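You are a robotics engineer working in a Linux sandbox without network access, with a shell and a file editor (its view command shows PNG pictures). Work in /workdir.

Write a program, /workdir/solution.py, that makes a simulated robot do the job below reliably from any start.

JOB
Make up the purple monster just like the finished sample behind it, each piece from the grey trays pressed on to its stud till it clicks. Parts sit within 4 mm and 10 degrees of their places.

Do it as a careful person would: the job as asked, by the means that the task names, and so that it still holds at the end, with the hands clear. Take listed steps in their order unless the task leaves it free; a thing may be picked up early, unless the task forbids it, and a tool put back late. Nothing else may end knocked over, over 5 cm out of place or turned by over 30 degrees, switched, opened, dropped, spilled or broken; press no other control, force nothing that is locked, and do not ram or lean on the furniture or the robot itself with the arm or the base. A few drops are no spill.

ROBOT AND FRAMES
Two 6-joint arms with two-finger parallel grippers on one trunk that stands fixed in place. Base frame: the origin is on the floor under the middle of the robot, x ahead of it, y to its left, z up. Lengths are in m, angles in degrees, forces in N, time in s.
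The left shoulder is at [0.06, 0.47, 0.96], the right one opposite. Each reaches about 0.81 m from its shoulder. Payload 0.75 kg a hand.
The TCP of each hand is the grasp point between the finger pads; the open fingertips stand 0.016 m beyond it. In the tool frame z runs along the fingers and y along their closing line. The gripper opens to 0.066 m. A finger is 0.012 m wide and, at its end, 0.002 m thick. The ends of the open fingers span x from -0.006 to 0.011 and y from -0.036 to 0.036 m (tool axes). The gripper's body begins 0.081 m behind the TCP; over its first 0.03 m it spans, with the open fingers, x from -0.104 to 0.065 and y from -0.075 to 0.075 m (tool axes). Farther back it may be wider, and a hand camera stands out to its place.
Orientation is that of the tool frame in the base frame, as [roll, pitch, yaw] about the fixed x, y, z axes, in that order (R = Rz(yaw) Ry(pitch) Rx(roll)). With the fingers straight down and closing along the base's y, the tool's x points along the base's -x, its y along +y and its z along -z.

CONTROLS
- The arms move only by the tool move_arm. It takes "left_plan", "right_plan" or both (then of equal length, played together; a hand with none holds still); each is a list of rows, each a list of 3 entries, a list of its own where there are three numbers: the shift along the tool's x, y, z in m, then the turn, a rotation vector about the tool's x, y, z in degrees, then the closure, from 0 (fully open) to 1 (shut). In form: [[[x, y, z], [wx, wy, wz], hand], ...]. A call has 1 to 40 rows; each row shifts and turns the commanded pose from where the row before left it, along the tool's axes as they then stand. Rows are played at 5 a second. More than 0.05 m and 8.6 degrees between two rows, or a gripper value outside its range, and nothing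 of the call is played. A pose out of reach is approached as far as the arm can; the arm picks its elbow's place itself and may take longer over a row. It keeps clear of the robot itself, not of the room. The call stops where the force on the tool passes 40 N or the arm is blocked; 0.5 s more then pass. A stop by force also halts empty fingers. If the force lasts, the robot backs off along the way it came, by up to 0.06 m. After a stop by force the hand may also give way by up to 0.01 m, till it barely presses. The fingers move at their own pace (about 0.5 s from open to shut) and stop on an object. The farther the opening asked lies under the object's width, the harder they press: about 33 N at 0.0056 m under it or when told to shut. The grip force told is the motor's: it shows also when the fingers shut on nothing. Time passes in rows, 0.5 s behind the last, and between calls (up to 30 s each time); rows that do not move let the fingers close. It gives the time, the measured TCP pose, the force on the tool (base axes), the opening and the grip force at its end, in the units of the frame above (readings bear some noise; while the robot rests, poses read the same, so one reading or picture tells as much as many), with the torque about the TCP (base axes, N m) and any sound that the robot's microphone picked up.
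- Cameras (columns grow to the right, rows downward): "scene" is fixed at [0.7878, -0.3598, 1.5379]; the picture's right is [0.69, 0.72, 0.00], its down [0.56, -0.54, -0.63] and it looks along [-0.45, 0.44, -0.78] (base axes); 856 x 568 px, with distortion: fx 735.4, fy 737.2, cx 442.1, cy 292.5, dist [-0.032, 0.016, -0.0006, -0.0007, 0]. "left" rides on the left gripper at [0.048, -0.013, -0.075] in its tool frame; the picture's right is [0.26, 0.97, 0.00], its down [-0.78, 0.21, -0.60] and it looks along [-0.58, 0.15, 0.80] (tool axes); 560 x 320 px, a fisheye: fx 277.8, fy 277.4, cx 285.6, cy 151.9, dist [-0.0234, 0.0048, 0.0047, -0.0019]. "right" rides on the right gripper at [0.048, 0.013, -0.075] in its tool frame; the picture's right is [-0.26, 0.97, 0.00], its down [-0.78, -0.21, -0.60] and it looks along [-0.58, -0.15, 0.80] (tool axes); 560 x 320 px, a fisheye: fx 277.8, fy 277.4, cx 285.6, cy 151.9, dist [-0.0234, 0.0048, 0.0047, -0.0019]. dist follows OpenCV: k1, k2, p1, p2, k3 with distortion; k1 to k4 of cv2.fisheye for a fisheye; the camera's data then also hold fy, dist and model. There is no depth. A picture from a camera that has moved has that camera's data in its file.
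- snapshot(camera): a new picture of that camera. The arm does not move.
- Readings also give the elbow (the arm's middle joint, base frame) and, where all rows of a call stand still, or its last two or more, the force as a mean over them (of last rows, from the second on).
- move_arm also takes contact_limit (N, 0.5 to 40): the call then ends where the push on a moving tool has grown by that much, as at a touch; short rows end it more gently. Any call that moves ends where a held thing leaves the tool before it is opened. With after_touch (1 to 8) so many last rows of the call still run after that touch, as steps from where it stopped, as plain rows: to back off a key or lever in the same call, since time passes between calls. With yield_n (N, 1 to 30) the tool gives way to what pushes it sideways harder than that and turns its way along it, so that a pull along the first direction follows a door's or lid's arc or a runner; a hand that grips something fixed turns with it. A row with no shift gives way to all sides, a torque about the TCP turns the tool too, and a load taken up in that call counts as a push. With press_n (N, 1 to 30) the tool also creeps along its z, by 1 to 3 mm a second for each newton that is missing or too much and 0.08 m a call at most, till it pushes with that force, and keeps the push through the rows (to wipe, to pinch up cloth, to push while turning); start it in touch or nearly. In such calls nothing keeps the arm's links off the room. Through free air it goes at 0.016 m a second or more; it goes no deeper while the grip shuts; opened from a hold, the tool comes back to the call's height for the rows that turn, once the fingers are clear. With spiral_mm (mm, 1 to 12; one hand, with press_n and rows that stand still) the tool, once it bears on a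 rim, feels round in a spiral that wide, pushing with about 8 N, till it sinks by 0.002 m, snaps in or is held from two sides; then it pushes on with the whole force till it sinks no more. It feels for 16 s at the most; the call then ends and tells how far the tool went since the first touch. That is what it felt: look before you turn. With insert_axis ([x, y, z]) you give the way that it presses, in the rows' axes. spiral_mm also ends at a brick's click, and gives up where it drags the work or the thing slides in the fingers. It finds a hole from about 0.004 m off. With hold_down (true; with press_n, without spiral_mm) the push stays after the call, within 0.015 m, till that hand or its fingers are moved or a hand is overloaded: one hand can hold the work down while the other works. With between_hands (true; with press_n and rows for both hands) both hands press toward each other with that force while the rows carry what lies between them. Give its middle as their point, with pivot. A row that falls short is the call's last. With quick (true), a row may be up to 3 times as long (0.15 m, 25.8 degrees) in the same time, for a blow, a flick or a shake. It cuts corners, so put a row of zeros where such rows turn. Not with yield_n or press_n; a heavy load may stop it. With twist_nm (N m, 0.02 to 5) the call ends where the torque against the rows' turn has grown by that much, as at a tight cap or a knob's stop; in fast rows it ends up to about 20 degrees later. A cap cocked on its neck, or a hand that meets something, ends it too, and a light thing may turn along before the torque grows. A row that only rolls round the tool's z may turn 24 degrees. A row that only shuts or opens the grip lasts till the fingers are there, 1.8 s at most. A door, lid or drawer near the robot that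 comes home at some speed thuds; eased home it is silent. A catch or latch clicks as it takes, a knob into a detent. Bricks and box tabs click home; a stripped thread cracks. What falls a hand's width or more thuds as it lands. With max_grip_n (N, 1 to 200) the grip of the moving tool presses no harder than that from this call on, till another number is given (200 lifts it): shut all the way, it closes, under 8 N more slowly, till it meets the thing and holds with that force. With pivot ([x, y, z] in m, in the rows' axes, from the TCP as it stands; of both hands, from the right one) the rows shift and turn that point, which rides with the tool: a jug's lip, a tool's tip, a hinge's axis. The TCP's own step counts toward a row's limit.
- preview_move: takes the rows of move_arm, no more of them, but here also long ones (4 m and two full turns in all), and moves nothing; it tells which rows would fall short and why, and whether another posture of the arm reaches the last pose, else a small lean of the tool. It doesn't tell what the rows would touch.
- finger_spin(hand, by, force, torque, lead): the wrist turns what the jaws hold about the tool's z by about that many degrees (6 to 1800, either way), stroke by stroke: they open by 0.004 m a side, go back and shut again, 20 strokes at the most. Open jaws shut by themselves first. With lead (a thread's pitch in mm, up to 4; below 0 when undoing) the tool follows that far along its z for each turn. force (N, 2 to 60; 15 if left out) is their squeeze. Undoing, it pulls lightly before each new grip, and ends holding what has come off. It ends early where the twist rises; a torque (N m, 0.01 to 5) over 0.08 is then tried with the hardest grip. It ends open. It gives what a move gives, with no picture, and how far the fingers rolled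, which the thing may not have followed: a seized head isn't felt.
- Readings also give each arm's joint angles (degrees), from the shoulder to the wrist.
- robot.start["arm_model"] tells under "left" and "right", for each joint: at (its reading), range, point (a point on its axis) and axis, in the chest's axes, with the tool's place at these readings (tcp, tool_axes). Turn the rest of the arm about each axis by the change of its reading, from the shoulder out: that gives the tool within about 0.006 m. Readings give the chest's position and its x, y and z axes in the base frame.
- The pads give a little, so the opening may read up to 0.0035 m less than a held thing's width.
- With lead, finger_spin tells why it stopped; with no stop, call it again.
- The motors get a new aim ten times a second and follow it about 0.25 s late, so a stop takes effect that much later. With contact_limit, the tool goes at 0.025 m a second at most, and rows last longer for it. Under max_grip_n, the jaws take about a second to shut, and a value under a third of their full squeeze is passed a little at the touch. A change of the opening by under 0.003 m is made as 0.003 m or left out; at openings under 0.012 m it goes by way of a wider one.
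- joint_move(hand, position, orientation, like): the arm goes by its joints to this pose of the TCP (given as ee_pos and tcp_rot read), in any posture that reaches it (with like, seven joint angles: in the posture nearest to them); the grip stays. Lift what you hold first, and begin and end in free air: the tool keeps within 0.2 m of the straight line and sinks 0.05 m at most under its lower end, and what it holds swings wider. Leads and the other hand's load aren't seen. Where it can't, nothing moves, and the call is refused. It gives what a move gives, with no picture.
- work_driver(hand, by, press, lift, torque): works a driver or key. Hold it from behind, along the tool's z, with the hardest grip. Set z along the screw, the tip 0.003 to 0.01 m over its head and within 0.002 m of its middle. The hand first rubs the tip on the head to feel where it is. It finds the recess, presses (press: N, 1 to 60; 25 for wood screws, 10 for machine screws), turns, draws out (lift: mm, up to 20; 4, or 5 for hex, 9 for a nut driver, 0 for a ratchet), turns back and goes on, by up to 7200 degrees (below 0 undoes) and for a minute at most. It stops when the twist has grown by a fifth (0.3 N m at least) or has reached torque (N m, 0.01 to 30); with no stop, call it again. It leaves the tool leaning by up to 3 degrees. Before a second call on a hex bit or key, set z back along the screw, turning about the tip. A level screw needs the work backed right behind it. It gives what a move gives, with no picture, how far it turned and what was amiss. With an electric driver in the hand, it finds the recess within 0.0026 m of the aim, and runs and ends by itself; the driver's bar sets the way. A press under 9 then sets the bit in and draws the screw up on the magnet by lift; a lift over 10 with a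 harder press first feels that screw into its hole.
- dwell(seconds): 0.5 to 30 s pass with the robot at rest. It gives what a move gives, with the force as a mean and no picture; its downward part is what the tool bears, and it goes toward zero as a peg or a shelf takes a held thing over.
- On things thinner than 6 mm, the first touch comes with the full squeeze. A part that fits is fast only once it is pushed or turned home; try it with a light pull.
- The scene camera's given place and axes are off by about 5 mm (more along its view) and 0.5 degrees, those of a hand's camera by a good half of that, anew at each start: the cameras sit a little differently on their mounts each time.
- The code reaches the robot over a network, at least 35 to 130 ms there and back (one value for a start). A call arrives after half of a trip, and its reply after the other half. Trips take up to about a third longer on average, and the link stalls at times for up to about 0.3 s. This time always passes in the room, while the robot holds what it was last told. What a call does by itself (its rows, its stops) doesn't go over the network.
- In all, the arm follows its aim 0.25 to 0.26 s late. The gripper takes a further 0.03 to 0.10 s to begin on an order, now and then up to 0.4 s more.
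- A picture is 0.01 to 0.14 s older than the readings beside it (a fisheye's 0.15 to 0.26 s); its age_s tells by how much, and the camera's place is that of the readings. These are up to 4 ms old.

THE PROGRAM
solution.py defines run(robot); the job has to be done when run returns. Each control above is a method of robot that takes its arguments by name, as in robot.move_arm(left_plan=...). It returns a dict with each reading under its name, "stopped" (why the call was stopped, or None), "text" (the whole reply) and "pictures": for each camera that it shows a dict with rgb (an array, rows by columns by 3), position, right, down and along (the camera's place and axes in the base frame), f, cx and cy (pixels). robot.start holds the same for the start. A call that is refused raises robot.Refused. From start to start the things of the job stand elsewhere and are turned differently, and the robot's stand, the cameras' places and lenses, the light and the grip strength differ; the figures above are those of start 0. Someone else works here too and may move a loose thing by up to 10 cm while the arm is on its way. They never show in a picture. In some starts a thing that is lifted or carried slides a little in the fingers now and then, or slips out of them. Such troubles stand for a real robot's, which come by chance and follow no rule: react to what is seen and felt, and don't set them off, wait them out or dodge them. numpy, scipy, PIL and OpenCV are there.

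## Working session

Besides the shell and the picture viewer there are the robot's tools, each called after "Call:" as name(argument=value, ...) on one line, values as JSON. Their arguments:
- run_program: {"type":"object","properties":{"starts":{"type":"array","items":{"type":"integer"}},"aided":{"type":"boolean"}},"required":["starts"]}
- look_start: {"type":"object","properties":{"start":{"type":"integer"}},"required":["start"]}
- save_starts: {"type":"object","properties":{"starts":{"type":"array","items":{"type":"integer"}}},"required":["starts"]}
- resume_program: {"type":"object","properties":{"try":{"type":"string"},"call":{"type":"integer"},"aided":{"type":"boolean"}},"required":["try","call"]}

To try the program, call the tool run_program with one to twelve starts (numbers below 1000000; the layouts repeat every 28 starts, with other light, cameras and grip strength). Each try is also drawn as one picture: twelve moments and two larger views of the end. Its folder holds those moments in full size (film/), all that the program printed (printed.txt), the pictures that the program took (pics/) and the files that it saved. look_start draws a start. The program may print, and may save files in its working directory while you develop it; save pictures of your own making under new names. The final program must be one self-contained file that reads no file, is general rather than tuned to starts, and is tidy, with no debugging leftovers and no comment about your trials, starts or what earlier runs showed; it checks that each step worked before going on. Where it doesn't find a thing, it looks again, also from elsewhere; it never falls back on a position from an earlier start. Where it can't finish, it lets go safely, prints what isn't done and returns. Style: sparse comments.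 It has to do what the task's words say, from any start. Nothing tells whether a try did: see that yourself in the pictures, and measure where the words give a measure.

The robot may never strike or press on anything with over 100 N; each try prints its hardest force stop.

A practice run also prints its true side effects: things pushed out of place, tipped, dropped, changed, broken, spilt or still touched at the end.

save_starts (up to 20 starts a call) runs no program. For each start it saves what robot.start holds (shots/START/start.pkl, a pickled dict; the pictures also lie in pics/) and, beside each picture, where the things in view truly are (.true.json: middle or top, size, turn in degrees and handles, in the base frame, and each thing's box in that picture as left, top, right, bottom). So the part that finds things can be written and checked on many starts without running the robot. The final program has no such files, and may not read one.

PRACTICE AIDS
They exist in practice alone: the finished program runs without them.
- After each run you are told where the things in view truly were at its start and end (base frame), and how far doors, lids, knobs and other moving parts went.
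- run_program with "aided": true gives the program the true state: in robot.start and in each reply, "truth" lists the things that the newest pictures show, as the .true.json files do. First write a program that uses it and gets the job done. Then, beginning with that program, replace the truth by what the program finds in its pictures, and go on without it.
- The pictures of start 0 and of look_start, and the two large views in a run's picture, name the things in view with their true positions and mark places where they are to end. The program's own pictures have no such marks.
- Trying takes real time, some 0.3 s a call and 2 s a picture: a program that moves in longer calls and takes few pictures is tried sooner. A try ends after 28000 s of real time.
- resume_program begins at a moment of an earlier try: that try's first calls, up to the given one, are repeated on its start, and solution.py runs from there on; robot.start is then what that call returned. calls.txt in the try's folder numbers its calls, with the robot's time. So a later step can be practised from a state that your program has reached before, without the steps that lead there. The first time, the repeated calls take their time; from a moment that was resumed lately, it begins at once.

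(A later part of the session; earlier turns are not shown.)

```bash
cd /workdir; sed -n 128,175p runs/041_start135/log.txt | cut -c1-260; echo ......; sed -n 380,402p runs/041_start135/log.txt | cut -c1-260; cat tmp/lg.py; cat tmp/mm.py; cat dev/crowd.py
```

```text
 116     weak: second small eye 0.72 [0.]
 116     LOST ['second small eye']
 116     locate second small eye 0.49 [327.62  62.28 763.95] [0. 0. 1.]
 116   look 34 left <348 159 859 h-45 t0> tool 0.3 0.0 body 0.2 -0.3 0.3s
 116   station [red-handed arm second ear]
 116  route red-handed arm
 116   route red-handed arm True
 116  freeing red-handed arm
 116   -> [left red-footed leg [<249 559 772 h-1 t15> <305 559 772 h-1 t15>]] 0.4s
 116  shove left red-footed leg [<249 559 772 h-1 t15> <305 559 772 h-1 t15>]
 119   look 35 left <253 559 811 h-1 t15> tool 0.0 0.0 body 0.0 -0.0 0.1s
 121   STOPPED stopped in row 7 (left hand): the force on the tool passed its limit at 41 N (the readings are from after the stop); the commanded pose is now the measured one
 121   TROUBLE the left arm stopped: stopped in row 7 (left hand): the force on the tool passed its limit at 41 N (the readings are from after the stop); the commanded pose is now the measured one
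 121 recover
 124 advance red-handed arm True
 125  JUMP left
 127  look 36 left <263 530 878 h1 t0> tool 1.0 0.3 body 0.5 0.1 0.2s
 127  present red-handed arm
 127   station [red-handed arm second ear]
 127  route red-handed arm
 127   route red-handed arm True
 127  freeing red-handed arm
 127   -> [left red-footed leg [<249 559 772 h-3 t15> <305 557 772 h-3 t15>]] 0.4s
 127  shove left red-footed leg [<249 559 772 h-3 t15> <305 557 772 h-3 t15>]
 129   look 37 left <253 558 813 h-3 t15> tool 0.0 0.0 body 0.0 0.0 0.1s
 131   STOPPED stopped in row 7 (left hand): the force on the tool passed its limit at 41 N (the readings are from after the stop); the commanded pose is now the measured one
 131   TROUBLE the left arm stopped: stopped in row 7 (left hand): the force on the tool passed its limit at 41 N (the readings are from after the stop); the commanded pose is now the measured one
 131 recover
 134 advance red-handed arm True
 135  JUMP left
 137  look 38 left <259 529 878 h0 t0> tool 1.1 0.3 body 0.5 0.1 0.2s
 137  present red-handed arm
 137   station [red-handed arm second ear]
 137  route red-handed arm
 137   route red-handed arm True
 137  freeing red-handed arm
 137   -> [left red-footed leg [<248 560 773 h-4 t15> <304 556 773 h-4 t15>]] 0.4s
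 137  shove left red-footed leg [<248 560 773 h-4 t15> <304 556 773 h-4 t15>]
 139   look 39 left <253 559 814 h-4 t15> tool 0.0 0.0 body 0.0 0.0 0.1s
 141   arrive [-1.34  0.47 -0.3 ] 1
 145     locate red-footed leg 0.79 [348.53 554.68 767.5 ] [1. 0. 0.]
 145     found: red-footed leg 0.95 [0.92 1.  ]
 145   look 40 left <327 551 881 h1 t0> tool 4.7 0.4 body 2.2 -0.4 0.7s
 145 advance red-handed arm True
 147  look 41 left <267 531 878 h1 t0> tool 1.8 0.1 body 0.9 -0.2 0.2s
 147  present red-handed arm
 147   station [red-handed arm second ear]
 147  route red-handed arm
......
 359   handle [<328 177 750 h-6 t0> <322 185 750 h-6 t0> <316 192 750 h-6 t0> <310 200 750 h-6 t0>] [0.    0.006 0.045]
 359    -> [<3 6 63 h-0 t0> 21] 0.2s
 359   take_hold left body  0.025 [0.003 0.008]
 361    look 93 left <338 176 852 h-6 t1> tool 0.4 0.2 body 0.4 0.0 0.4s
 363    look 94 left <339 174 837 h-6 t0> tool 0.1 0.1 body 0.1 -0.0 0.4s
 366    arrive [-0.22 -0.94 -0.44] 2
 372   look 95 left <316 199 860 h-90 t0> tool 0.3 0.2 body 0.3 -0.0 0.2s
 372   station [yellow-handed arm first ear]
 372  route yellow-handed arm
 372   route yellow-handed arm True
 372  freeing yellow-handed arm
 372   -> [left yellow-footed leg [<253 479 773 h1 t0> <309 480 773 h1 t0>]] 0.5s
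 372  shove left yellow-footed leg [<253 479 773 h1 t0> <309 480 773 h1 t0>]
 374   look 96 left <256 479 814 h0 t0> tool 0.0 0.0 body 0.0 -0.0 0.1s
 376   arrive [ 0.67 -0.41 -0.4 ] 1
 377   STOPPED stopped in row 14 (left hand): the force on the tool passed its limit at 40 N (the readings are from after the stop); the commanded pose is now the measured one
 377   TROUBLE the left arm stopped: stopped in row 14 (left hand): the force on the tool passed its limit at 40 N (the readings are from after the stop); the commanded pose is now the measured one
 377 recover
 380 advance yellow-handed arm True
 381  JUMP left
 383    locate yellow-footed leg 0.86 [331.8 480.  767.5] [1. 0. 0.]
 383    found: yellow-footed leg 0.87 [0.79 1.  ]
 383  look 97 left <271 455 878 h-3 t0> tool 0.3 0.1 body 0.3 -0.1 0.7s
import sys,re,glob
d=sorted(glob.glob('/workdir/runs/'+sys.argv[1]+'*'))[0]
for r in sys.argv[2:]:
    a,b=map(int,r.split('-'))
    for L in open(d+'/log.txt'):
        m=re.match(r'\s*(\d+)\s+(.*)',L)
        if m and a<=int(m[1])<=b and not m[2].startswith(('locate','->','push ','take_hold','route')):
            t=re.sub(r'(\d\.\d)\d+',r'\1',re.sub(r'\s+',' ',m[2])) if not m[2].startswith(('weak','found')) else re.sub(r'\s+',' ',m[2])
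            print(m[1],re.sub(r' \d+\.\ds$','',t).replace('[ ','[').replace(' ]',']')[:170])
    print()
import cv2,numpy as np,sys,glob
L=[]
for a in sys.argv[1:]:
    if '_' in a: run=a
    else: L.append((run,int(a)))
ims=[cv2.putText(cv2.imread('/workdir/runs/%s/v%03d.jpg'%x),'%s %d'%x,(5,20),0,.7,(255,255,0),2) for x in L]
if len(ims)%2: ims.append(ims[0]*0)
im=np.vstack([np.hstack(ims[i:i+2]) for i in range(0,len(ims),2)])
cv2.imwrite('/workdir/tmp/z.png',cv2.resize(im,None,fx=.8,fy=.8,interpolation=cv2.INTER_AREA))


# pushes pieces against each other first, to try the recovery
_survey = Job.survey
def survey(self):
    _survey(self); P = {p.name: p for p in self.pieces}
    for a, b in (('yellow-handed arm', 'yellow-footed leg'), ('red-footed leg', 'red-handed arm'), ('first horn', 'yellow-footed leg'),
                 ('first ear', 'second ear'), ('orange button', 'first small eye'), ('big eye', 'nose'), ('blue button', 'first small eye')):
        try:
            a, b = P[a], P[b]; self.view(a.middle, .2)
            if a.lost or b.lost: continue
            way = unit((b.middle - a.middle) * [1, 1, 0]); others = self.obstacles(a)
            far = next(f for f in np.arange(0, .15, .001) if gap_between(moved(shifted(a.world, f * way), a.balls), others) < -1 * MM)
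            (c, poses), arm = min(((self.pushing(arm, a, far * way), arm) for arm in self.arms), key=lambda x: x[0][0])
            if poses is None: continue
            self.shove(arm, a, poses)
            log('CROWDED', a.name, a.lost, a.middle / MM, a.world[:3, 2], 'gap %.1f' % (gap_between(moved(a.world, a.balls), self.obstacles(a)) / MM))
        except Trouble: self.recover()
Job.survey = survey
```

```bash
cd /workdir; cat src/g_world.py src/f_sight.py
```

```text
# ---------------------------------------------------------------- world

BODY_TOP = 0.0428
FACE_PINS = np.array([stud for _, _, stud, axis in DESIGN.values() if axis[2]]) * MM
# The front of the deck that the arms stand on, with room for a hand that is aimed deeper than it goes.
DECK = np.r_[spheres(corners([160], range(-640, 641, 20), (775, 805, 835)), 0.022),
             spheres(corners((100, 30), range(-640, 641, 40), [815]), 0.045)]


class World:
    """What the robot knows of the table, kept up to date by the hands' cameras."""

    def __init__(self, robot):
        self.belief = Belief()
        self.arms = self.left, self.right = [Arm(robot, self.belief, side) for side in ('left', 'right')]
        self.left.other, self.right.other = self.right, self.left
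        self.body, self.sample = Body(self.belief), Sample(self.belief)
        self.trays = [Tray(self.belief), Tray(self.belief)]
        self.pieces = [Piece(self.belief, name) for name in DESIGN]
        self.things = [self.body, self.sample] + self.trays + self.pieces
        self.field, self.backdrop = None, np.zeros((0, 4))
        self.seen = set()

    def fence(self):
        """The table is known to be there, and free of other things, between the trays and the body."""
        outline = np.concatenate([apply(thing.world, thing.solids[0].points) for thing in self.trays + [self.body]])
        ring = outline[ConvexHull(outline[:, :2]).vertices] * [1, 1, 0]
        self.field = Solid(np.r_[ring, ring + 2 * EZ])
        X = corners(range(0, 900, 3), range(-700, 900, 25), [1000 * TABLE_Z]).reshape(300, -1, 3)
        inside = self.field.outside(X) < 0
        far = np.where(inside, X[..., 0], 0).max(0)
        edge = np.c_[maximum_filter1d(far, 5), X[0, :, 1:]][far > 0]
        rows = (0.055, 0.025, 0.025), (0.11, 0.025, 0.045), (0.27, 0.1, 0.1)
        self.backdrop = np.concatenate([spheres(edge + [back, 0, up], radius) for back, up, radius in rows])

    def unfence(self, piece, room):
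        """Where a piece lies, there is some room around it."""
        self.backdrop = self.backdrop[norm(self.backdrop[:, :3] - piece.middle) > self.backdrop[:, 3] + room]

    def ground(self, X):
        on_tray = np.any([tray.beyond(X) < 0 for tray in self.trays if tray.known], 0)
        return np.where(on_tray, TRAY_Z, TABLE_Z)

    def obstacles(self, *without):
        """Spheres of all that stands on the table, but for these things and what they bear."""
        things = [t for t in self.things if t.known and t not in without and t.parent not in self.arms + list(without)]
        return np.concatenate([DECK, self.backdrop] + [moved(thing.world, thing.balls) for thing in things])

    def sight(self, arm, view):
        parts = [(thing, solid, pose()) for thing in self.things if not thing.missing for solid in thing.solids]
        parts += [(hand, solid, pose(p=offset)) for hand in self.arms for solid, offset in hand_parts(hand.width)]
        return Sight(view, arm.camera, parts + [(arm.other, solid, pose()) for solid in HOUSING])

    def unload(self, arm):
        """Notes that what a hand holds stays where it is from now on."""
        thing, arm.load = arm.load, None
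        if thing is self.body:
            W = thing.world
            thing.put(pose(turn(EZ * heading(W[:3, 0])), [*W[:2, 3], TABLE_Z]), spread(6 * EZ, 3 * (EX + EY)))
        elif thing and arm.clicked:
            self.body.take_on(thing)
        elif thing:
            thing.hang_on(None)
            thing.loosen(spread(2, 1))

    def check_load(self, arm):
        piece = arm.load
        if isinstance(piece, Piece) and arm.width < piece.width - 6 * MM:
            piece.drop()
            arm.load = None
            for twin in self.pieces:
                if twin.colours == piece.colours and not twin.fixed:
                    twin.tumble()
            raise Trouble(f'the {piece.name} slipped out')

    def look(self, arm, *needed):
        """Takes a picture and goes by it; the needed things have to be about where they were."""
        self.check_load(arm)
        view = arm.look()
        self.sight(arm, view).refine([arm])
        before = [thing.world for thing in needed]
        for thing in self.things:
            thing.doubt(0.15, 0.2)
        self.settle(arm, view, self.things)
        for thing in self.things:
            if thing.known and thing.lost:
                self.spot(arm, view, thing, thing.middle, 0.13)
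        self.read_crosses(arm, view)
        for thing, T in zip(needed, before):
            if thing.missing or np.any(np.greater(apart(T, thing.world), (0.02, 25 * DEG))):
                raise Trouble(f'the {thing.name} is not where it was')
        return view

    def read_crosses(self, arm, view):
        for piece in self.pieces:
            if piece.kind == 'button' and not piece.missing:
                cross = self.sight(arm, view).stitches(piece)
                piece.cross = piece.cross if cross is None else cross

    def mistaken(self, thing):
        """Whether a loose piece seems to be just where another piece or a pin of the face is."""
        if thing.parent or not isinstance(thing, Piece):
            return False
        others = [(p.middle, p.width) for p in self.pieces if p is not thing and not p.missing]
        others += [(X + 4 * MM * EZ, 0.013) for X in apply(self.body.world, FACE_PINS) if not self.body.lost]
        return any(norm(X - thing.middle) < 0.3 * (width + thing.width) for X, width in others)

    def settle(self, arm, view, things):
        """Fits these things to a picture; loose ones that it does not show where they should be are lost."""
        sight, lens = self.sight(arm, view), arm.camera.world[:3, 3]
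        things = [t for t in things if not t.missing and norm(t.middle - lens) < t.sight_range(lens)]
        saved = self.belief.save()
        scores = {thing: sight.capture(thing) for thing in things}
        sight.refine([arm] + [t for t in things if scores[t] is not None or t.parent or t is self.body])
        shares = {thing: sight.agreement(thing) for thing in things}
        self.seen = {thing for thing in things if shares[thing] and max(shares[thing]) > 0.4}
        wrong = [t for t in things if (shares[t] and t.refuted_by(shares[t])) or self.mistaken(t)]
        if wrong:
            self.belief.restore(saved)
            for thing in wrong:
                thing.lost = not thing.parent
                thing.false_places.append(thing.middle)
            self.settle(arm, view, [thing for thing in things if thing not in wrong])

    def spot(self, arm, view, thing, centre, reach):
        """Searches a picture for a missing thing around a point; tells whether it was found."""
        def unlikely(X):
            cost = 0.5 * norm((X - centre)[..., :2]) * thing.known
            if isinstance(thing, Piece):
                cost += (self.ground(X) < TRAY_Z) * (0.05 if self.field else 9)
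                cost += (self.field.outside(X) > 0.02) * (0.12 if thing.strayed else 9) if self.field else 0
            return cost + sum(0.06 * (norm((X - p)[..., :2]) < 0.012) for p in thing.false_places[-4:])

        def off_body(X):
            X = apply(inverse(self.body.world), X)[..., :2]
            at_pin = norm(X[..., None, :] - FACE_PINS[:, :2]).min(-1) < 0.011
            return 0.15 + 9.0 * (at_pin | np.any(np.abs(X) > [0.055, 0.07], -1))

        sight, lens = self.sight(arm, view), arm.camera.world[:3, 3]
        if norm((centre - lens)[:2]) > thing.sight_range(lens) + reach - 0.1:
            return False
        levels, finds = [(TRAY_Z if isinstance(thing, Piece) else TABLE_Z, unlikely)], []
        if isinstance(thing, Piece) and thing.tumbled and not self.body.missing:
            levels.append((TABLE_Z + BODY_TOP, off_body))
        for floor, penalty in levels:
            point = sight.locate(thing, np.r_[centre[:2], floor + thing.height(thing.postures[0])], reach, penalty)[2]
            score, R, point = sight.locate(thing, point, 6 * thing.cell, penalty)
            if score > thing.enough:
                height = (self.ground(point) if floor == TRAY_Z else floor) + thing.height(R)
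                point = lens + (point - lens) * (height - lens[2]) / (point[2] - lens[2])
                finds.append((score, pose(R, point - R @ thing.anchor)))
        for _, T in sorted(finds, key=first_item, reverse=True):
            saved = self.belief.save()
            thing.found_at(T)
            self.settle(arm, view, [thing])
            if thing in self.seen:
                return True
            self.belief.restore(saved)
        return False

    def read_sample(self, arm, view):
        """Gives pieces that differ only in colour the places that they have on the sample."""
        def shows(place, piece):
            tip = apply(Sample.MONSTER @ stud_pose(place), 1.7 * piece.anchor)
            point = apply(inverse(arm.camera.world) @ self.sample.world, tip)
            return sample(view.mask(piece.colours[-1]), view.project(point) + NEARBY).mean()

        for a, b in combinations(self.pieces, 2):
            if a.kind == b.kind and a.colours != b.colours:
                if shows(a.place, b) + shows(b.place, a) > shows(a.place, a) + shows(b.place, b) + 0.4:
                    a.place, b.place = b.place, a.place

    def misfit(self, piece):
        """Where a piece's socket is in the frame of its stud."""
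        return (inverse(self.body.world @ piece.stud) @ piece.world)[:3, 3]


# ---------------------------------------------------------------- sight

def square(reach, cell):
    offsets = np.arange(-int(reach / cell), int(reach / cell) + 1) * cell
    return np.stack(np.meshgrid(offsets, offsets, [0]), -1)[:, :, 0]


def stamp(P, half):
    """The filled outline of points, in a square of cells around the origin."""
    outline = cv2.convexHull(((P[:, :2] + half) * 16).astype(np.int32))
    return cv2.fillConvexPoly(np.zeros((2 * half + 1,) * 2, np.float32), outline, 1, shift=4)


class Sight:
    """Sets the belief by one picture. Parts are (frame, solid, place of the solid in the frame)."""

    def __init__(self, view, camera, parts):
        self.view, self.camera, self.parts = view, camera, parts
        self.belief = camera.belief
        self.support = {}

    def places(self):
        lens = inverse(self.camera.world)
        frames = {frame: lens @ frame.world for frame in {part[0] for part in self.parts}}
        self.placed = [frames[frame] @ place for frame, _, place in self.parts]
        self.centres = np.array([apply(T, part[1].centre) for part, T in zip(self.parts, self.placed)])
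        self.radii = np.array([part[1].radius for part in self.parts])
        return self.placed

    def in_sight(self, index):
        """The stretches of a part's outline that the picture should show."""
        (frame, solid, _), T, centre = self.parts[index], self.placed[index], self.centres[index]
        reach = solid.radius / norm(centre) * self.view.focus[0]
        if not solid.faces(-unit(centre) @ T[:3, :3]) or not self.view.within(self.view.project(centre), -reach):
            return np.zeros((0, 3)), np.zeros((0, 2)), np.zeros((0, 2))
        X, U, N = self.view.outline(solid, T)
        Y = apply(T, X)
        ok = self.view.within(U) & (Y[:, 2] > 0.3 * norm(Y))
        if solid.colours == ('dark',):
            ok &= X[:, 2] > -22 * MM
        gaps = norm(np.cross(unit(centre), self.centres)) - solid.radius * norm(self.centres) / norm(centre)
        for k in np.flatnonzero(gaps < self.radii + 0.005):
            owner, other, _ = self.parts[k]
            if k != index and ok.any() and other.colours != ('grey',):
                back = inverse(self.placed[k])
                soft = other is CUSHION or (owner is frame and other.facing is None)
                blends = other.colours == ('dark',) or other.colours[:1] == solid.colours[:1]
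                ok[ok] = ~other.hides(back[:3, 3], apply(back, Y[ok]), -1.5 * MM if soft else 1 * MM, blends)
        return X[ok], U[ok], N[ok]

    def information(self, frame, X, M, noise, N=None, softness=1e3):
        """The information in points X of a frame that lie on the planes M through the lens."""
        lens, lens_moves = self.linear(self.camera)
        T, moves = self.linear(frame)
        X, M = apply(T, X), M @ lens[:3, :3].T
        scale = self.view.focus[0] / norm(X - lens[:3, 3])
        r = ((X - lens[:3, 3]) * M).sum(1) * scale
        A = np.c_[np.cross(X, M), M] * scale[:, None]
        weight = 1 / (1 + (r / softness) ** 2) / noise ** 2
        if N is not None:
            # An outline may as a whole look a little swollen or shifted.
            weight *= min(1, 60 / len(r))
            A = np.c_[A, 0.6 * noise * N, np.full(len(r), 1.2 * noise)]
        H, g = A.T @ (A * weight[:, None]), A.T @ (weight * r)
        if N is not None:
            K = H[:6, 6:] @ np.linalg.inv(H[6:, 6:] + np.eye(3))
            H, g = H[:6, :6] - K @ H[6:, :6], g[:6] - K @ g[6:]
        J = moves - lens_moves
        return J.T @ H @ J, J.T @ g, r

    def linear(self, frame):
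        if frame not in self.linears:
            self.linears[frame] = frame.linear()
        return self.linears[frame]

    def capture(self, thing):
        """Finds a thing near where it should be; returns how well it shows there, or None if it is out of sight."""
        self.places()
        self.linears = {}
        index = [k for k, (frame, solid, _) in enumerate(self.parts) if frame is thing and solid in thing.tokens]
        outlines = [(self.parts[k][1], *self.in_sight(k)) for k in index]
        count = sum(len(U) for _, _, U, _ in outlines)
        size = outlines[0][0].radius / norm(self.centres[index[0]]) * self.view.focus[0]
        if count < np.clip(0.7 * size, 12, 50):
            return None
        outlines = [outline for outline in outlines if len(outline[1]) >= 6]
        middle = np.concatenate([X for _, X, _, _ in outlines]).mean(0)
        at = self.view.project(apply(self.placed[index[0]], middle))
        (lens, lens_moves), (world, moves) = self.linear(self.camera), self.linear(thing)
        M = self.view.planes(np.array([at, at]), np.eye(2)) @ lens[:3, :3].T
        point = apply(world, middle)
        A = np.c_[np.cross(point, M), M] @ (moves - lens_moves) * self.view.focus[0] / norm(point - lens[:3, 3])
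        depth = np.clip(0.15 * size, 2, 10)
        S = A @ self.belief.P @ A.T + (1 + 0.3 * depth) ** 2 * np.eye(2)
        span = np.minimum(3.5 * np.sqrt(np.diag(S)) + 2 * depth, 110)
        shifts = np.stack(np.meshgrid(*[np.linspace(-s, s, 2 * int(min(s, 24)) + 1) for s in span]), -1).reshape(-1, 2)
        few = slice(None, None, 1 + count // 70)
        score = np.mean([self.view.match(solid.colours, U[few], N[few], shifts, min(depth, 2 + len(U) / 12))
                         for solid, _, U, N in outlines], 0)
        surprise = np.einsum('ij,jk,ik->i', shifts, np.linalg.inv(S), shifts)
        best = np.argmax(score - 0.05 * np.log1p(surprise))
        if score[best] > SEEN and (surprise[best] > 8 or np.trace(S) > 30):
            if surprise[best] > 8:
                thing.doubt(6, 8)

            def measure(_):
                self.linears = {}
                return self.information(thing, np.array([middle, middle]), M, 1 + 0.3 * depth)[:2]

            M = self.view.planes(np.array([at, at]) + shifts[best], np.eye(2))
            self.belief.fit(measure, 2)
        return score[best]

    def refine(self, frames):
        """Fits the outlines of these frames; support then holds for each solid how many points were due and fit."""
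        reaches, found = (8, 8, 5, 5, 3, 3), []

        def measure(k):
            if k % 2 == 0:
                self.places()
                found.clear()
                for index, (frame, solid, place) in enumerate(self.parts):
                    if frame in frames and solid.colours:
                        X, U, N = self.in_sight(index)
                        if len(X) >= 4:
                            fuzz = solid.fuzz * self.view.focus[0] / norm(apply(self.placed[index], X)).mean()
                            noise = max(solid.noise, fuzz)
                            mark = solid.facing is not None
                            reach = min(reaches[k], 4) if mark else reaches[k] + 2 * (noise - solid.noise)
                            E, ok = self.view.edges(solid.colours, U, N, reach)
                            found.append((frame, solid, apply(place, X[ok]), E[ok], N[ok], len(X), noise))
            H, g = np.zeros_like(self.belief.P), np.zeros(len(self.belief.P))
            self.support, self.linears = {}, {}
            for frame, solid, X, E, N, due, noise in found:
                self.support[frame, solid] = due, 0
                if len(X) >= max(4, 0.25 * due):
                    dH, dg, r = self.information(frame, X, self.view.planes(E, N), noise, N, noise * reaches[k] / 2)
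                    H, g = H + dH, g + dg
                    self.support[frame, solid] = due, (np.abs(r) < 1 + 2 * noise - solid.noise).sum()
            return H, g

        self.belief.fit(measure, len(reaches))

    def agreement(self, thing):
        """The shares of a thing's main outlines and of its marks that fit, where enough of them was due."""
        shares = []
        for mark in (False, True):
            counts = [n for (frame, solid), n in self.support.items()
                      if frame is thing and mark == (solid.facing is not None)]
            due, fit = np.sum(counts + [(0, 0)], 0)
            if due >= (40 if isinstance(thing, Body) else 10):
                shares.append(fit / due)
        return shares

    def pixels(self, thing, X):
        """The pixels of a square grid of points, and where nothing else would hide the thing."""
        Y = apply(inverse(self.camera.world), X)
        U = self.view.project(Y)
        plain = self.view.within(U, 2) & (Y[..., 2] > 0.4 * norm(Y))
        coarse, ok = Y[::2, ::2], plain[::2, ::2].copy()
        for (frame, solid, _), T in zip(self.parts, self.places()):
            beneath = solid.colours == ('grey',) and not isinstance(thing, Tray)
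            if frame is not thing and solid.facing is None and not beneath and ok.any():
                back = inverse(T)
                ok[ok] = ~solid.hides(back[:3, 3], apply(back, coarse[ok]), 1.5 * MM, solid is not CUSHION)
        return U, plain & np.kron(ok, np.ones((2, 2), bool))[:len(X), :len(X)]

    def locate(self, thing, centre, reach, penalty):
        """Searches a level square for a thing in any of its postures; gives a score and the place of its anchor."""
        extent = 1.5 * max(norm(solid.centre - thing.anchor) + solid.radius for solid in thing.pattern)
        X = centre + square(reach + extent, thing.cell)
        U, plain = self.pixels(thing, X)
        toward = unit(self.camera.world[:3, 3] - centre)
        half = int(extent / thing.cell)
        maps = {}
        for colours in {solid.colours for solid in thing.pattern}:
            layers = [sample(field, U) for field in self.view.fields(colours)]
            if colours[0] in ('white', 'black'):
                box = np.ones((int((0.04 if colours[0] == 'white' else 0.014) / thing.cell),) * 2, np.uint8)
                layers = [np.minimum(cv2.morphologyEx(layer, cv2.MORPH_TOPHAT, box), 1.2) for layer in layers]
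            maps[colours] = np.where(plain, np.max(layers, 0), 0.3).astype(np.float32)
        barred = 9.0 * (np.abs(X - centre).max(-1) > reach) + penalty(X)
        best = -np.inf, None, None
        for R in thing.postures:
            score, kernels = -barred, {}
            seen = [solid for solid in thing.pattern if solid.faces(toward @ R)]
            marks = sum(solid.facing is not None for solid in seen)
            for solid in seen:
                P = (solid.points - thing.anchor) @ R.T
                inner = stamp((P - toward * P[:, 2:] / max(toward[2], 0.3)) / thing.cell, half)
                band = 2 * int(np.clip(0.25 * np.sqrt(inner.sum() / np.pi), 2, 4)) + 1
                outer = cv2.dilate(inner, cv2.getStructuringElement(cv2.MORPH_ELLIPSE, (band, band))) - inner
                weight = 1 / (len(seen) - marks) if solid.facing is None else thing.mark_weight / marks
                kernel = weight * (inner / max(inner.sum(), 1) - outer / max(outer.sum(), 1))
                kernels[solid.colours] = kernels.get(solid.colours, 0) + kernel
                score = score - 0.15 * weight * (solid.facing is not None)
            for colours, kernel in kernels.items():
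                score = score + cv2.filter2D(maps[colours], -1, kernel.astype(np.float32))
            if score.max() > best[0]:
                best = score.max(), R, X.reshape(-1, 3)[score.argmax()]
        return best

    def stitches(self, button):
        """The angle of a button's cross about its axis; None if the picture does not show it clearly."""
        rings = revolve([(PROFILES['button'][-1][0], r) for r in (2, 2.7, 3.4, 4.1)], 48)
        T = inverse(self.camera.world) @ button.world
        U = self.view.project(apply(T, square(2.1 * MM, 0.35 * MM).reshape(-1, 1, 3) + rings))
        in_view = norm(T[:3, 3]) < 0.26 and unit(T[:3, 3]) @ T[:3, 2] < -0.4 and self.view.within(U).all()
        held = button.parent is self.camera.parent
        if in_view and (held or sample(self.view.mask(*button.colours), U).mean() > 0.35):
            waves = np.fft.rfft(1 - sample(self.view.hsv[1], U).reshape(-1, 4, 48).mean(1)) / 48
            wave = waves[np.abs(waves[:, 4]).argmax()]
            if abs(wave[4]) > max(0.025, *np.abs(wave[[1, 2, 3, 5]])):
                return -np.angle(wave[4]) / 4
        return None

    def compare(self, piece):
        """For each posture of a piece, the area (mm2) by which the picture shows its colour and its pupil there."""
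        cell, sight_line = 0.5 * MM, piece.middle - self.camera.world[:3, 3]
        A, half = axes_along(unit(sight_line)), int(piece.solids[0].radius / cell) + 6
        grid = square((half + 6) * cell, cell)
        U, plain = self.pixels(piece, piece.middle + grid @ A.T)
        inner, outer = plain & (norm(grid) < 0.35 * piece.width), plain & (norm(grid) > 0.7 * piece.width)
        if min(inner.sum(), outer.sum()) < 100:
            return np.zeros(len(piece.postures))
        layer = max((sample(field, U) for field in self.view.fields(piece.colours)),
                    key=lambda layer: np.median(layer[inner]) - np.median(layer[outer]))
        colour, dark = 2 * layer - 1, 0 * layer
        if piece.kind in PUPILS:
            on, off = np.median(layer[inner]), np.median(layer[outer])
            colour = np.clip((layer - (on + off) / 2) / max(on - off, 0.5), -0.5, 0.5)
            dark = cv2.morphologyEx(sample(self.view.mask('black'), U), cv2.MORPH_TOPHAT, np.ones((25, 25), np.uint8))
            dark = np.clip(2.5 * dark - 1.5, -1.5, 1.5)
        scores = []
        for R in piece.postures:
            shapes = [(X - piece.anchor) @ R.T @ A for X in (piece.skin, COLLAR, piece.solids[-1].points)]
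            wool, collar, pupil = (stamp(P / (1 + P[:, 2:] / norm(sight_line)) / cell, half) for P in shapes)
            away = R[:, 2] @ A[:, 2]
            if piece.kind in PUPILS:
                pupil *= 1 - wool * (away > 0.15)
                wool = np.maximum(wool, collar) * (1 - pupil)
            else:
                wool *= 1 - collar * (away > -0.1)
            fit = sum(cv2.matchTemplate(np.float32(field * plain), shape, cv2.TM_CCORR)
                      for field, shape in ((colour, wool), (dark, pupil)))
            scores.append(fit.max() * (cell / MM) ** 2)
        return np.array(scores)
```

```bash
cd /workdir; cat src/e_things.py src/d_arm.py
```

```text
# ---------------------------------------------------------------- things

def piece_spheres(kind):
    z, r = np.array(PROFILES[kind]).T * MM
    along = np.linspace(min(r.max(), z[-1] / 2), max(z[-1] - 0.8 * r.max(), z[-1] / 2), int(z[-1] / 0.009))
    return spheres(np.outer(along, EZ), np.minimum(np.interp(along, z, r) + 1 * MM, r.max()))


def body_spheres(radius):
    pins = [apply(stud_pose(name), EZ * 4 * MM) for name in DESIGN]
    grid = corners(np.linspace(-38, 38, 5), np.linspace(-52, 52, 6), [21])
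    return np.r_[spheres(grid, radius * MM), spheres(pins, 4 * MM)]


def headings(count, span=2 * np.pi):
    return [turn(EZ * a) for a in np.arange(count) * span / count]


def pinch(point, floor, direction, tilt):
    """The hand's pose with a point between its fingers, which reach down to a floor at most."""
    R = lean(direction, tilt)
    G = pose(R, point - R @ [3.3 * MM, 0, 0])
    return G @ pose(p=-EZ * max((floor - apply(G, FINGERTIP)[:, 2].min()) / np.cos(tilt), 5 * MM))


class Thing(Frame):
    """Something on the table: solids to see it by, and spheres to keep clear of."""
    cell, enough, mark_weight = 3 * MM, 0.6, 0.35

    def __init__(self, belief, name, solids, balls, anchor):
        super().__init__(belief, pose(), np.zeros(6))
        self.name, self.solids, self.balls, self.anchor = name, solids, balls, np.array(anchor, float)
        self.pattern = solids
        self.tokens = solids[:1] + [solid for solid in solids if solid.colours == ('black',)]
        self.known, self.lost = False, True
        self.false_places = []

    @property
    def missing(self):
        return self.lost or (isinstance(self.parent, Thing) and self.parent.lost)

    @property
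    def middle(self):
        return apply(self.world, self.anchor)

    def sight_range(self, lens):
        """How far off the thing is still seen well from a lens."""
        return 0.55

    def refuted_by(self, shares):
        return max(shares) < 0.25

    def height(self, R):
        """How high the anchor is over the ground when the thing is turned by R."""
        return self.anchor[2]

    def tumble(self):
        """Allows for the thing lying in any way that it can."""

    def doubt(self, degrees, mm):
        """Allows for the thing having slid."""
        self.loosen(spread(degrees * EZ, mm * (EX + EY)))

    def found_at(self, T):
        self.put(T, spread(10 * EZ, 30 * (EX + EY)))
        self.known, self.lost = True, False


class Body(Thing):
    mark_weight, enough = 0.7, 0.75

    def __init__(self, belief):
        studs = {name: stud_solids(name) for name in DESIGN}
        super().__init__(belief, 'body', sum(studs.values(), [CUSHION]), body_spheres(22), EZ * 44 * MM)
        self.core = body_spheres(15)
        self.spots = {name: solids[0] for name, solids in studs.items() if solids[0].facing[2]}
        self.pattern = [CUSHION, *self.spots.values()]
        self.postures = headings(60)

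    def refuted_by(self, shares):
        return min(shares) < 0.25 and max(shares) < 0.7

    def take_on(self, piece):
        """The piece is on its stud now; on the face it shows in the stud's place."""
        piece.put(piece.stud, spread(1, 0.5), self)
        piece.lost = False
        if piece.on_top:
            self.spots[piece.place] = turned(PROFILES[piece.kind], ['not purple'], piece.stud, facing=EZ)
            self.pattern = [CUSHION, *self.spots.values()]


class Tray(Thing):
    cell, enough = 5 * MM, 0.45
    HALF = np.array([0.13, 0.09])

    def __init__(self, belief):
        rim = np.r_[corners(np.linspace(-126, 126, 32), (-86, 86), [6]),
                    corners((-126, 126), np.linspace(-80, 80, 21), [6])]
        super().__init__(belief, 'tray', [tray_solid()], spheres(rim, 4.5 * MM), EZ * 8 * MM)
        self.postures = headings(45, np.pi)

    def sight_range(self, lens):
        return 0.55 if lens[2] > TABLE_Z + 0.2 else 0

    def beyond(self, X):
        """How far points lie outside the tray's outline, seen from above."""
        over = np.abs(apply(inverse(self.world), X)[..., :2]) - self.HALF
        return norm(np.maximum(over, 0)) + np.minimum(over.max(-1), 0)


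class Sample(Thing):
    """The finished monster on its stand; x points away from its face."""
    MONSTER = pose(turn(-EZ * 90 * DEG) @ turn(EX * 70.8 * DEG), [0.020, 0, 0.1625])
    enough = 0.3

    def __init__(self, belief):
        either = {'arm': ('purple', 'red', 'yellow'), 'leg': ('teal', 'red', 'yellow'), 'button': ('blue', 'orange')}
        solids, legs, balls = [], [], [moved(self.MONSTER, body_spheres(22))]
        for name, (kind, colours, _, _) in DESIGN.items():
            T = self.MONSTER @ stud_pose(name)
            solids.append(piece_solid(kind, either.get(kind, colours), T))
            legs += limb_halves(kind, either[kind], T) if kind == 'leg' else []
            balls.append(moved(T, piece_spheres(kind)))
        balls = np.concatenate(balls) + [0, 0, 0, 8 * MM]
        stand = np.r_[corners(np.linspace(-42, 42, 6), np.linspace(-58, 58, 8), [10]),
                      corners([25], [0], range(30, 150, 20))]
        trunk = Solid(apply(self.MONSTER, CUSHION.points), ['purple'], apply(self.MONSTER, cushion(24, 9)), noise=2.0)
        super().__init__(belief, 'sample', [trunk] + solids, np.r_[balls, spheres(stand, 16 * MM)],
                         (legs[0].centre + legs[2].centre) / 2)
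        self.pattern = legs
        self.postures = [turn(EZ * a * DEG) for a in range(-45, 46, 15)]

    def sight_range(self, lens):
        return 0.75


class Piece(Thing):
    """A loose piece; its origin is the mouth of its socket and z its axis."""
    cell = 1.5 * MM
    GRIPS = {'leg': 22, 'arm': 22, 'horn': 12, 'ear': 12, 'big eye': 11.5, 'small eye': 10.5, 'nose': 8.5, 'button': 8}

    def __init__(self, belief, name):
        self.kind, self.colours, _, axis = DESIGN[name]
        z, r = np.array(PROFILES[self.kind]).T * MM
        super().__init__(belief, name, [piece_solid(self.kind, self.colours)] + piece_marks(self.kind),
                         piece_spheres(self.kind), EZ * z[-1] / 2)
        if self.kind in CUFFS:
            self.pattern = limb_halves(self.kind, self.colours) + self.solids[1:]
        self.skin = revolve(PROFILES[self.kind], 32)
        self.on_top, self.width = bool(axis[2]), 2 * r.max()
        self.grip_point = EZ * self.GRIPS[self.kind] * MM
        self.place = name
        self.postures = [np.eye(3)] if self.on_top else self.tilted(90, 24)
        self.tumbled = self.studied = self.strayed = False
        self.stopovers, self.cross = [], None

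    @property
    def fixed(self):
        return isinstance(self.parent, Body)

    @property
    def stud(self):
        return stud_pose(self.place)

    @property
    def ambiguous(self):
        """Whether it may be lying otherwise than single pictures suggest."""
        return not self.studied and (self.kind == 'ear' or self.tumbled and self.kind not in CUFFS)

    @staticmethod
    def tilted(degrees, count):
        return [R @ turn(EY * degrees * DEG) for R in headings(count)]

    def tumble(self):
        self.tumbled, self.studied = True, False
        self.postures = [R for tilt in RESTING_TILTS[self.kind] for R in self.tilted(tilt, 24 if tilt % 180 else 1)]

    def drop(self):
        self.hang_on(None)
        self.T = shifted(self.T, EZ * (TRAY_Z + self.width / 2 - self.middle[2]))
        self.tumble()
        self.lost = True

    def sight_range(self, lens):
        return min(0.45, 0.15 + 0.9 * (lens[2] - TABLE_Z))

    def height(self, R):
        return ((self.anchor - self.skin) @ R[2]).max()

    def resting(self, R, ground):
        """The piece's pose when it lies on a point of the ground, turned by R."""
        return pose(R, ground + EZ * self.height(R) - R @ self.anchor)

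    def doubt(self, degrees, mm):
        if isinstance(self.parent, Arm):
            self.loosen(spread(2 * degrees * EY, mm * (0.6 * EX + EZ)))
        elif not self.fixed:
            super().doubt(degrees, mm)

    def found_at(self, T):
        tilt = 5 if self.tumbled else 0.7 if self.on_top else 1.5
        self.put(T, spread(np.array([tilt, tilt, 12]), np.array([15, 15, 3 if self.tumbled else 0.6])))
        self.known, self.lost, self.studied, self.cross = True, False, False, None

    def turned_to(self, R):
        return pose(R, self.middle - R @ self.anchor)

    def twist(self, R, S):
        """The least turn about a stud at S that sets the piece's cross right, if it has one and is turned by R."""
        if self.cross is None:
            return 0.0
        return wrap(4 * swing(S[:3, 2], R @ level(self.cross), S[:3, :3] @ level(CROSS))) / 4

    def grasp(self, T, direction, tilt, skew=0.0, lift=0.0):
        """The hand's pose on the piece at T; unless skewed or lifted, it reaches to the ground, across the axis."""
        if abs(T[2, 2]) < 0.97:
            direction += wrap(2 * (heading(T[:3, 2]) - direction)) / 2 + skew
        return pinch(apply(T, self.grip_point), apply(T, self.skin)[:, 2].min() + 2.5 * MM + lift, direction, tilt)

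    def makeshifts(self):
        """Skews and lifts of the hand for a piece that is hemmed in."""
        skews = (30, -30, 60, -60, 90) if self.anchor[2] < 0.015 and self.kind != 'button' else (15, -15)
        return [(0, 4.5 * MM)] + [(skew * DEG, 0) for skew in skews]


# ---------------------------------------------------------------- arms

JOINTS = [0, 1, 3, 4, 5, 6]
FULL_WIDTH = 0.066
STIFFNESS = np.array([2.3, 4.5, 4.5, 1.2, 2, 1.2]) / DEG
USABLE = np.array([(-150, 150), (-95, 66), (21, 165), (-125, 125), (6, 120), (-168, 168)]).T * DEG


class Trouble(Exception):
    """A step did not work; the job returns to a safe state and tries again."""


class Chain:
    """An arm's nominal kinematics."""

    def __init__(self, start, side):
        model = start['arm_model'][side]
        chest = np.array([0, 0, start['chest position'][2]])
        self.zero = np.radians(model['at'])[JOINTS]
        self.points = np.array(model['point'])[JOINTS] + chest
        self.axes = unit(np.array(model['axis'])[JOINTS])
        self.tool = pose(Rotation.from_matrix(np.array(model['tool_axes']).T).as_matrix(), model['tcp'] + chest)

    def forward(self, q):
        """The tool's pose, and each joint's axis and a point on it."""
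        R, p, axes, points = np.eye(3), np.zeros(3), [], []
        for axis, point, angle in zip(self.axes, self.points, q - self.zero):
            axes.append(R @ axis)
            points.append(R @ point + p)
            R = R @ turn(axis * angle)
            p = points[-1] - R @ point
        return pose(R, p) @ self.tool, np.array(axes), np.array(points)

    def jacobian(self, q):
        T, axes, points = self.forward(q)
        return T, np.r_[axes.T, np.cross(axes, T[:3, 3] - points).T]

    def solve(self, goal):
        """The joint angles for a pose, with the elbow up and the wrist bent forward; None if it is out of reach."""
        a, p, G = self.axes, self.points, goal @ inverse(self.tool)
        upper, fore, wrist = p[2] - p[1], p[4] - p[2], apply(G, p[4])
        bend = (norm(wrist - p[1]) ** 2 - upper @ upper - fore @ fore) / (2 * norm(upper) * norm(fore))
        if abs(bend) >= 1:
            return None
        waist = swing(a[0], p[4] - p[0], wrist - p[0])
        elbow = np.arccos(bend) - swing(a[2], upper, fore)
        shoulder = swing(a[1], upper + turn(a[2] * elbow) @ fore, (wrist - p[1]) @ turn(a[0] * waist))
        R = (turn(a[0] * waist) @ turn(a[1] * shoulder) @ turn(a[2] * elbow)).T @ G[:3, :3]
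        pitch = np.arccos(np.clip(a[3] @ R @ a[5], -1, 1)) - swing(a[4], a[3], a[5])
        forearm = swing(a[3], turn(a[4] * pitch) @ a[5], R @ a[5])
        roll = swing(a[5], a[4], R @ a[4] @ turn(a[3] * forearm) @ turn(a[4] * pitch))
        return wrap(self.zero + [waist, shoulder, elbow, forearm, pitch, roll])

    def read(self, T, rough):
        """The joint angles that best agree with a pose and with rough angles."""
        weight = np.r_[[600] * 3, [1e4] * 3, [600] * 6]
        F, J = self.jacobian(rough)
        error = np.r_[turn_of(T[:3, :3] @ F[:3, :3].T), T[:3, 3] - F[:3, 3], np.zeros(6)]
        return rough + np.linalg.lstsq(np.r_[J, np.eye(6)] * weight[:, None], error * weight, rcond=None)[0]

    def weight(self, q):
        """The torque of gravity on each joint."""
        T, axes, points = self.forward(q)
        centres = np.array([(points[1] + points[2]) / 2, (points[2] + points[4]) / 2, apply(T, [-0.01, 0, -0.12])])
        borne = np.array([[0.8], [0.75], [0.8]]) * (np.arange(6) < [[2], [3], [6]])
        moment = borne.T @ centres - borne.sum(0)[:, None] * points
        return 9.81 * (axes[:, 1] * moment[:, 0] - axes[:, 0] * moment[:, 1])


def hand_parts(width):
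    return [(solid, EY * side * width / 2) for side in (-1, 1) for solid in FINGERS[side]]


class Arm:
    """An arm as a frame of the belief, at its true TCP, with the means to move it."""

    def __init__(self, robot, belief, side):
        self.robot, self.belief, self.side = robot, belief, side
        self.chain = Chain(robot.start, side)
        self.shoulder = self.chain.points[1]
        self.base = Frame(belief, pose(p=self.shoulder), spread(0.6, 5))
        self.bend = Numbers(belief, np.r_[np.zeros(6), .0, .05, .07, .3, 1, 0, np.zeros(6)] * DEG,
                            np.r_[1.5, 1.5, 1.5, 3.5, 3, 3, 0, .1, .15, .7, 1, 1, 0, 0, .1, .3, .3, .3] * DEG)
        self.wobble = Frame(belief, pose(), spread(0.12, 0.4))
        self.q = np.radians(robot.start[side + '_joint angles'])[JOINTS]
        self.clicked = False
        self.take(robot.start)
        self.aim, self.command = self.q, self.chain.forward(self.q)[0]
        mount = inverse(self.command) @ told_pose(robot.start['pictures'][side])
        self.camera = Frame(belief, mount, spread(0.3, 2.5), self)
        self.in_step = self.parked = False
        self.other = self.load = None
        self.closure = 0.0
        self.drag = np.zeros((2, 6))
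        self.way = np.ones(6, int)

    def take(self, reply):
        self.time = reply['time_s']
        R = Rotation.from_euler('xyz', reply[self.side + '_tcp_rot'], degrees=True).as_matrix()
        rough = np.radians(reply[self.side + '_joint angles'])[JOINTS]
        q = self.chain.read(pose(R, reply[self.side + '_ee_pos']), rough)
        share = np.exp(-np.abs(q - self.q).sum() / (60 * DEG))
        self.wobble.T = between(pose(), self.wobble.T, share)
        self.wobble.loosen(spread(0.12, 0.4) * np.sqrt(1 - share ** 2), share)
        self.q = q
        self.width, self.force = reply[self.side + '_grip_width'], norm(reply[self.side + '_contact_force'])
        self.clicked |= 'snap' in str(reply.get('heard', ''))

    def bending(self, q):
        load = self.chain.weight(q)
        return np.hstack([np.eye(6), np.diag(load), np.diag(np.tanh(load / 0.1))])

    def posture(self, q):
        """The tool's true pose at these readings, and spheres along the arm's two long links."""
        T, _, points = self.chain.forward(q + self.bending(q) @ self.bend.values)
        B = self.base.T @ pose(p=-self.shoulder)
        links = np.r_[np.linspace(points[1], points[2], 7), np.linspace(points[2], points[4], 8)]
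        return B @ T @ self.wobble.T, spheres(apply(B, links), 0.05)

    @property
    def world(self):
        return self.posture(self.q)[0]

    def linear(self):
        G = self.bending(self.q)
        T, axes, points = self.chain.forward(self.q + G @ self.bend.values)
        B = self.base.T @ pose(p=-self.shoulder)
        T = B @ T @ self.wobble.T
        J = np.zeros((6, len(self.belief.P)))
        J[:, self.base.index] = adjoint(self.base.T)
        J[:, self.bend.index] = adjoint(B) @ np.r_[axes.T, np.cross(points, axes).T] @ G
        J[:, self.wobble.index] = adjoint(T)
        return T, J

    def solve(self, T, slack=0.0):
        """The readings at which the tool truly has the pose T, or None if the arm can't hold it well."""
        q = bent = self.chain.solve(shifted(inverse(self.base.T) @ T @ inverse(self.wobble.T), self.shoulder))
        if bent is not None:
            for _ in range(3):
                q = bent - self.bending(q) @ self.bend.values
            if np.all((q > USABLE[0] - slack) & (q < USABLE[1] + slack)):
                return q
        return None

    def reach(self, T):
        q = self.solve(T, 5 * DEG)
        if q is None:
            raise Trouble(f'the {self.side} arm does not reach')
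        return q

    def balls(self, q, width):
        T, links = self.posture(q)
        parts = hand_parts(width) + [(solid, np.zeros(3)) for solid in HOUSING]
        return np.concatenate([links] + [moved(T @ pose(p=offset), solid.balls) for solid, offset in parts])

    def lead(self, q, way):
        """How far ahead of q the motors must be aimed for each joint to get there moving this way (-1 to 1)."""
        droop = -self.chain.weight(q) * np.array([0, .19, .17, .2, .2, .2]) * DEG
        return droop + self.drag.mean(0) + way * (self.friction(q) + (self.drag[1] - self.drag[0]) / 2)

    def friction(self, q):
        return (np.r_[.18, [.15] * 5] + np.array([0, .1, .08, 0, 0, 0]) * np.abs(self.chain.weight(q))) * DEG

    def play(self, aims, opening=None, still=0):
        """Sends the motors through these joint angles."""
        if opening is not None:
            self.closure = float(np.clip(1 - opening / FULL_WIDTH, 0, 1))
        rows = []
        for q in aims:
            for T in stepped(self.command, self.chain.forward(q)[0], 0.04, 8 * DEG):
                step = inverse(self.command) @ T
                shift, spin = step[:3, 3].round(4), np.degrees(turn_of(step)).round(1)
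                rows.append([shift.tolist(), spin.tolist(), self.closure])
                self.command = self.command @ pose(turn(spin * DEG), shift)
            self.aim, self.parked = q, False
        rows += [[[0, 0, 0], [0, 0, 0], self.closure]] * still
        for k in range(0, len(rows), 40):
            reply = self.robot.move_arm(**{self.side + '_plan': rows[k:k + 40]})
            self.take(reply)
            self.other.take(reply)
            fault = reply['stopped'] or ('out of reach' in reply['text'] and 'out of reach')
            if fault:
                for arm in (self, self.other) if reply['stopped'] else (self,):
                    arm.aim, arm.command, arm.in_step = arm.q, arm.chain.forward(arm.q)[0], False
                raise Trouble(f'the {self.side} arm stopped: {fault}')

    def jump(self, q):
        """Goes a short way by the joints, in free air; the robot's aim is exactly known afterwards."""
        aim = q + self.lead(q, 0)
        T = self.chain.forward(aim)[0]
        with suppress(self.robot.Refused):
            self.take(self.robot.joint_move(hand=self.side, position=T[:3, 3].tolist(),
                                            orientation=Rotation.from_matrix(T[:3, :3]).as_euler('xyz', True).tolist(),
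                                            like=np.insert(np.degrees(aim), 2, 0).tolist()))
            self.aim, self.command, self.in_step = aim, T, True

    def follow(self, path, opening=None):
        """Moves through these readings."""
        steps = np.diff([self.q] + list(path), axis=0)
        ways = np.clip(steps / (0.1 * DEG), -1, 1)
        aims = [q + self.lead(q, way) for q, way in zip(path, ways)]
        self.play(aims + [path[-1] + self.lead(path[-1], 0.6 * ways[-1])], opening, still=2)

    def move(self, *goals, step=0.02, opening=None):
        """Moves along straight lines through true poses."""
        legs = zip((self.world,) + goals, goals)
        self.follow([self.reach(T) for A, B in legs for T in stepped(A, B, step, 6 * DEG)], opening)

    def ease(self):
        """Stops pressing on whatever the hand touches."""
        self.play(np.linspace(self.aim, self.q + self.lead(self.q, 0), 4)[1:], still=1)

    def rates(self, q, direction):
        """The joints' turn for each metre that the tool shifts along a direction."""
        J = self.chain.jacobian(q)[1] * np.r_[[0.2] * 3, [1] * 3][:, None]
        return np.linalg.solve(J.T @ J + 1e-4 * np.eye(6), J[3:].T @ direction)

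    def give(self, force, point):
        """How far the joints give way to a force at a point of the tool."""
        _, axes, points = self.chain.forward(self.q)
        return np.cross(axes, apply(self.world, point) - points) @ force / STIFFNESS

    def creep(self, aims):
        """Plays joint angles and then rocks the hand a little, which makes the robot take up small changes of aim."""
        rocked = aims[-1] - np.r_[np.zeros(5), self.way[5] * DEG]
        self.play(list(aims) + [rocked, aims[-1]] * 2)

    def arrive(self, T, direction, point=np.zeros(3), tolerance=0.6 * MM, tries=4):
        """Comes to T along a direction, every joint's play taken up; returns how far the point is off."""
        q = self.reach(T)
        self.way = np.where(self.rates(q, direction) < 0, -1, 1)
        for _ in range(tries):
            aim = q + self.lead(q, self.way)
            run_up = self.way * (2.4 * self.friction(q) + 0.25 * DEG)
            self.creep([aim - share * run_up for share in (1, 1, 0.66, 0.33, 0)])
            error = apply(self.world, point) - apply(T, point)
            if norm(error) < 8 * MM:
                self.drag[(self.way + 1) // 2, range(6)] += 0.6 * np.clip(q - self.q, -0.5 * DEG, 0.5 * DEG)
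                self.drag = np.clip(self.drag, -0.8 * DEG, 0.8 * DEG)
            if norm(np.cross(error, direction)) < tolerance and abs(error @ direction) < 1.2 * MM:
                break
        return norm(error)

    def look(self):
        return View(self.robot.snapshot(camera=self.side)['pictures'][self.side])
```

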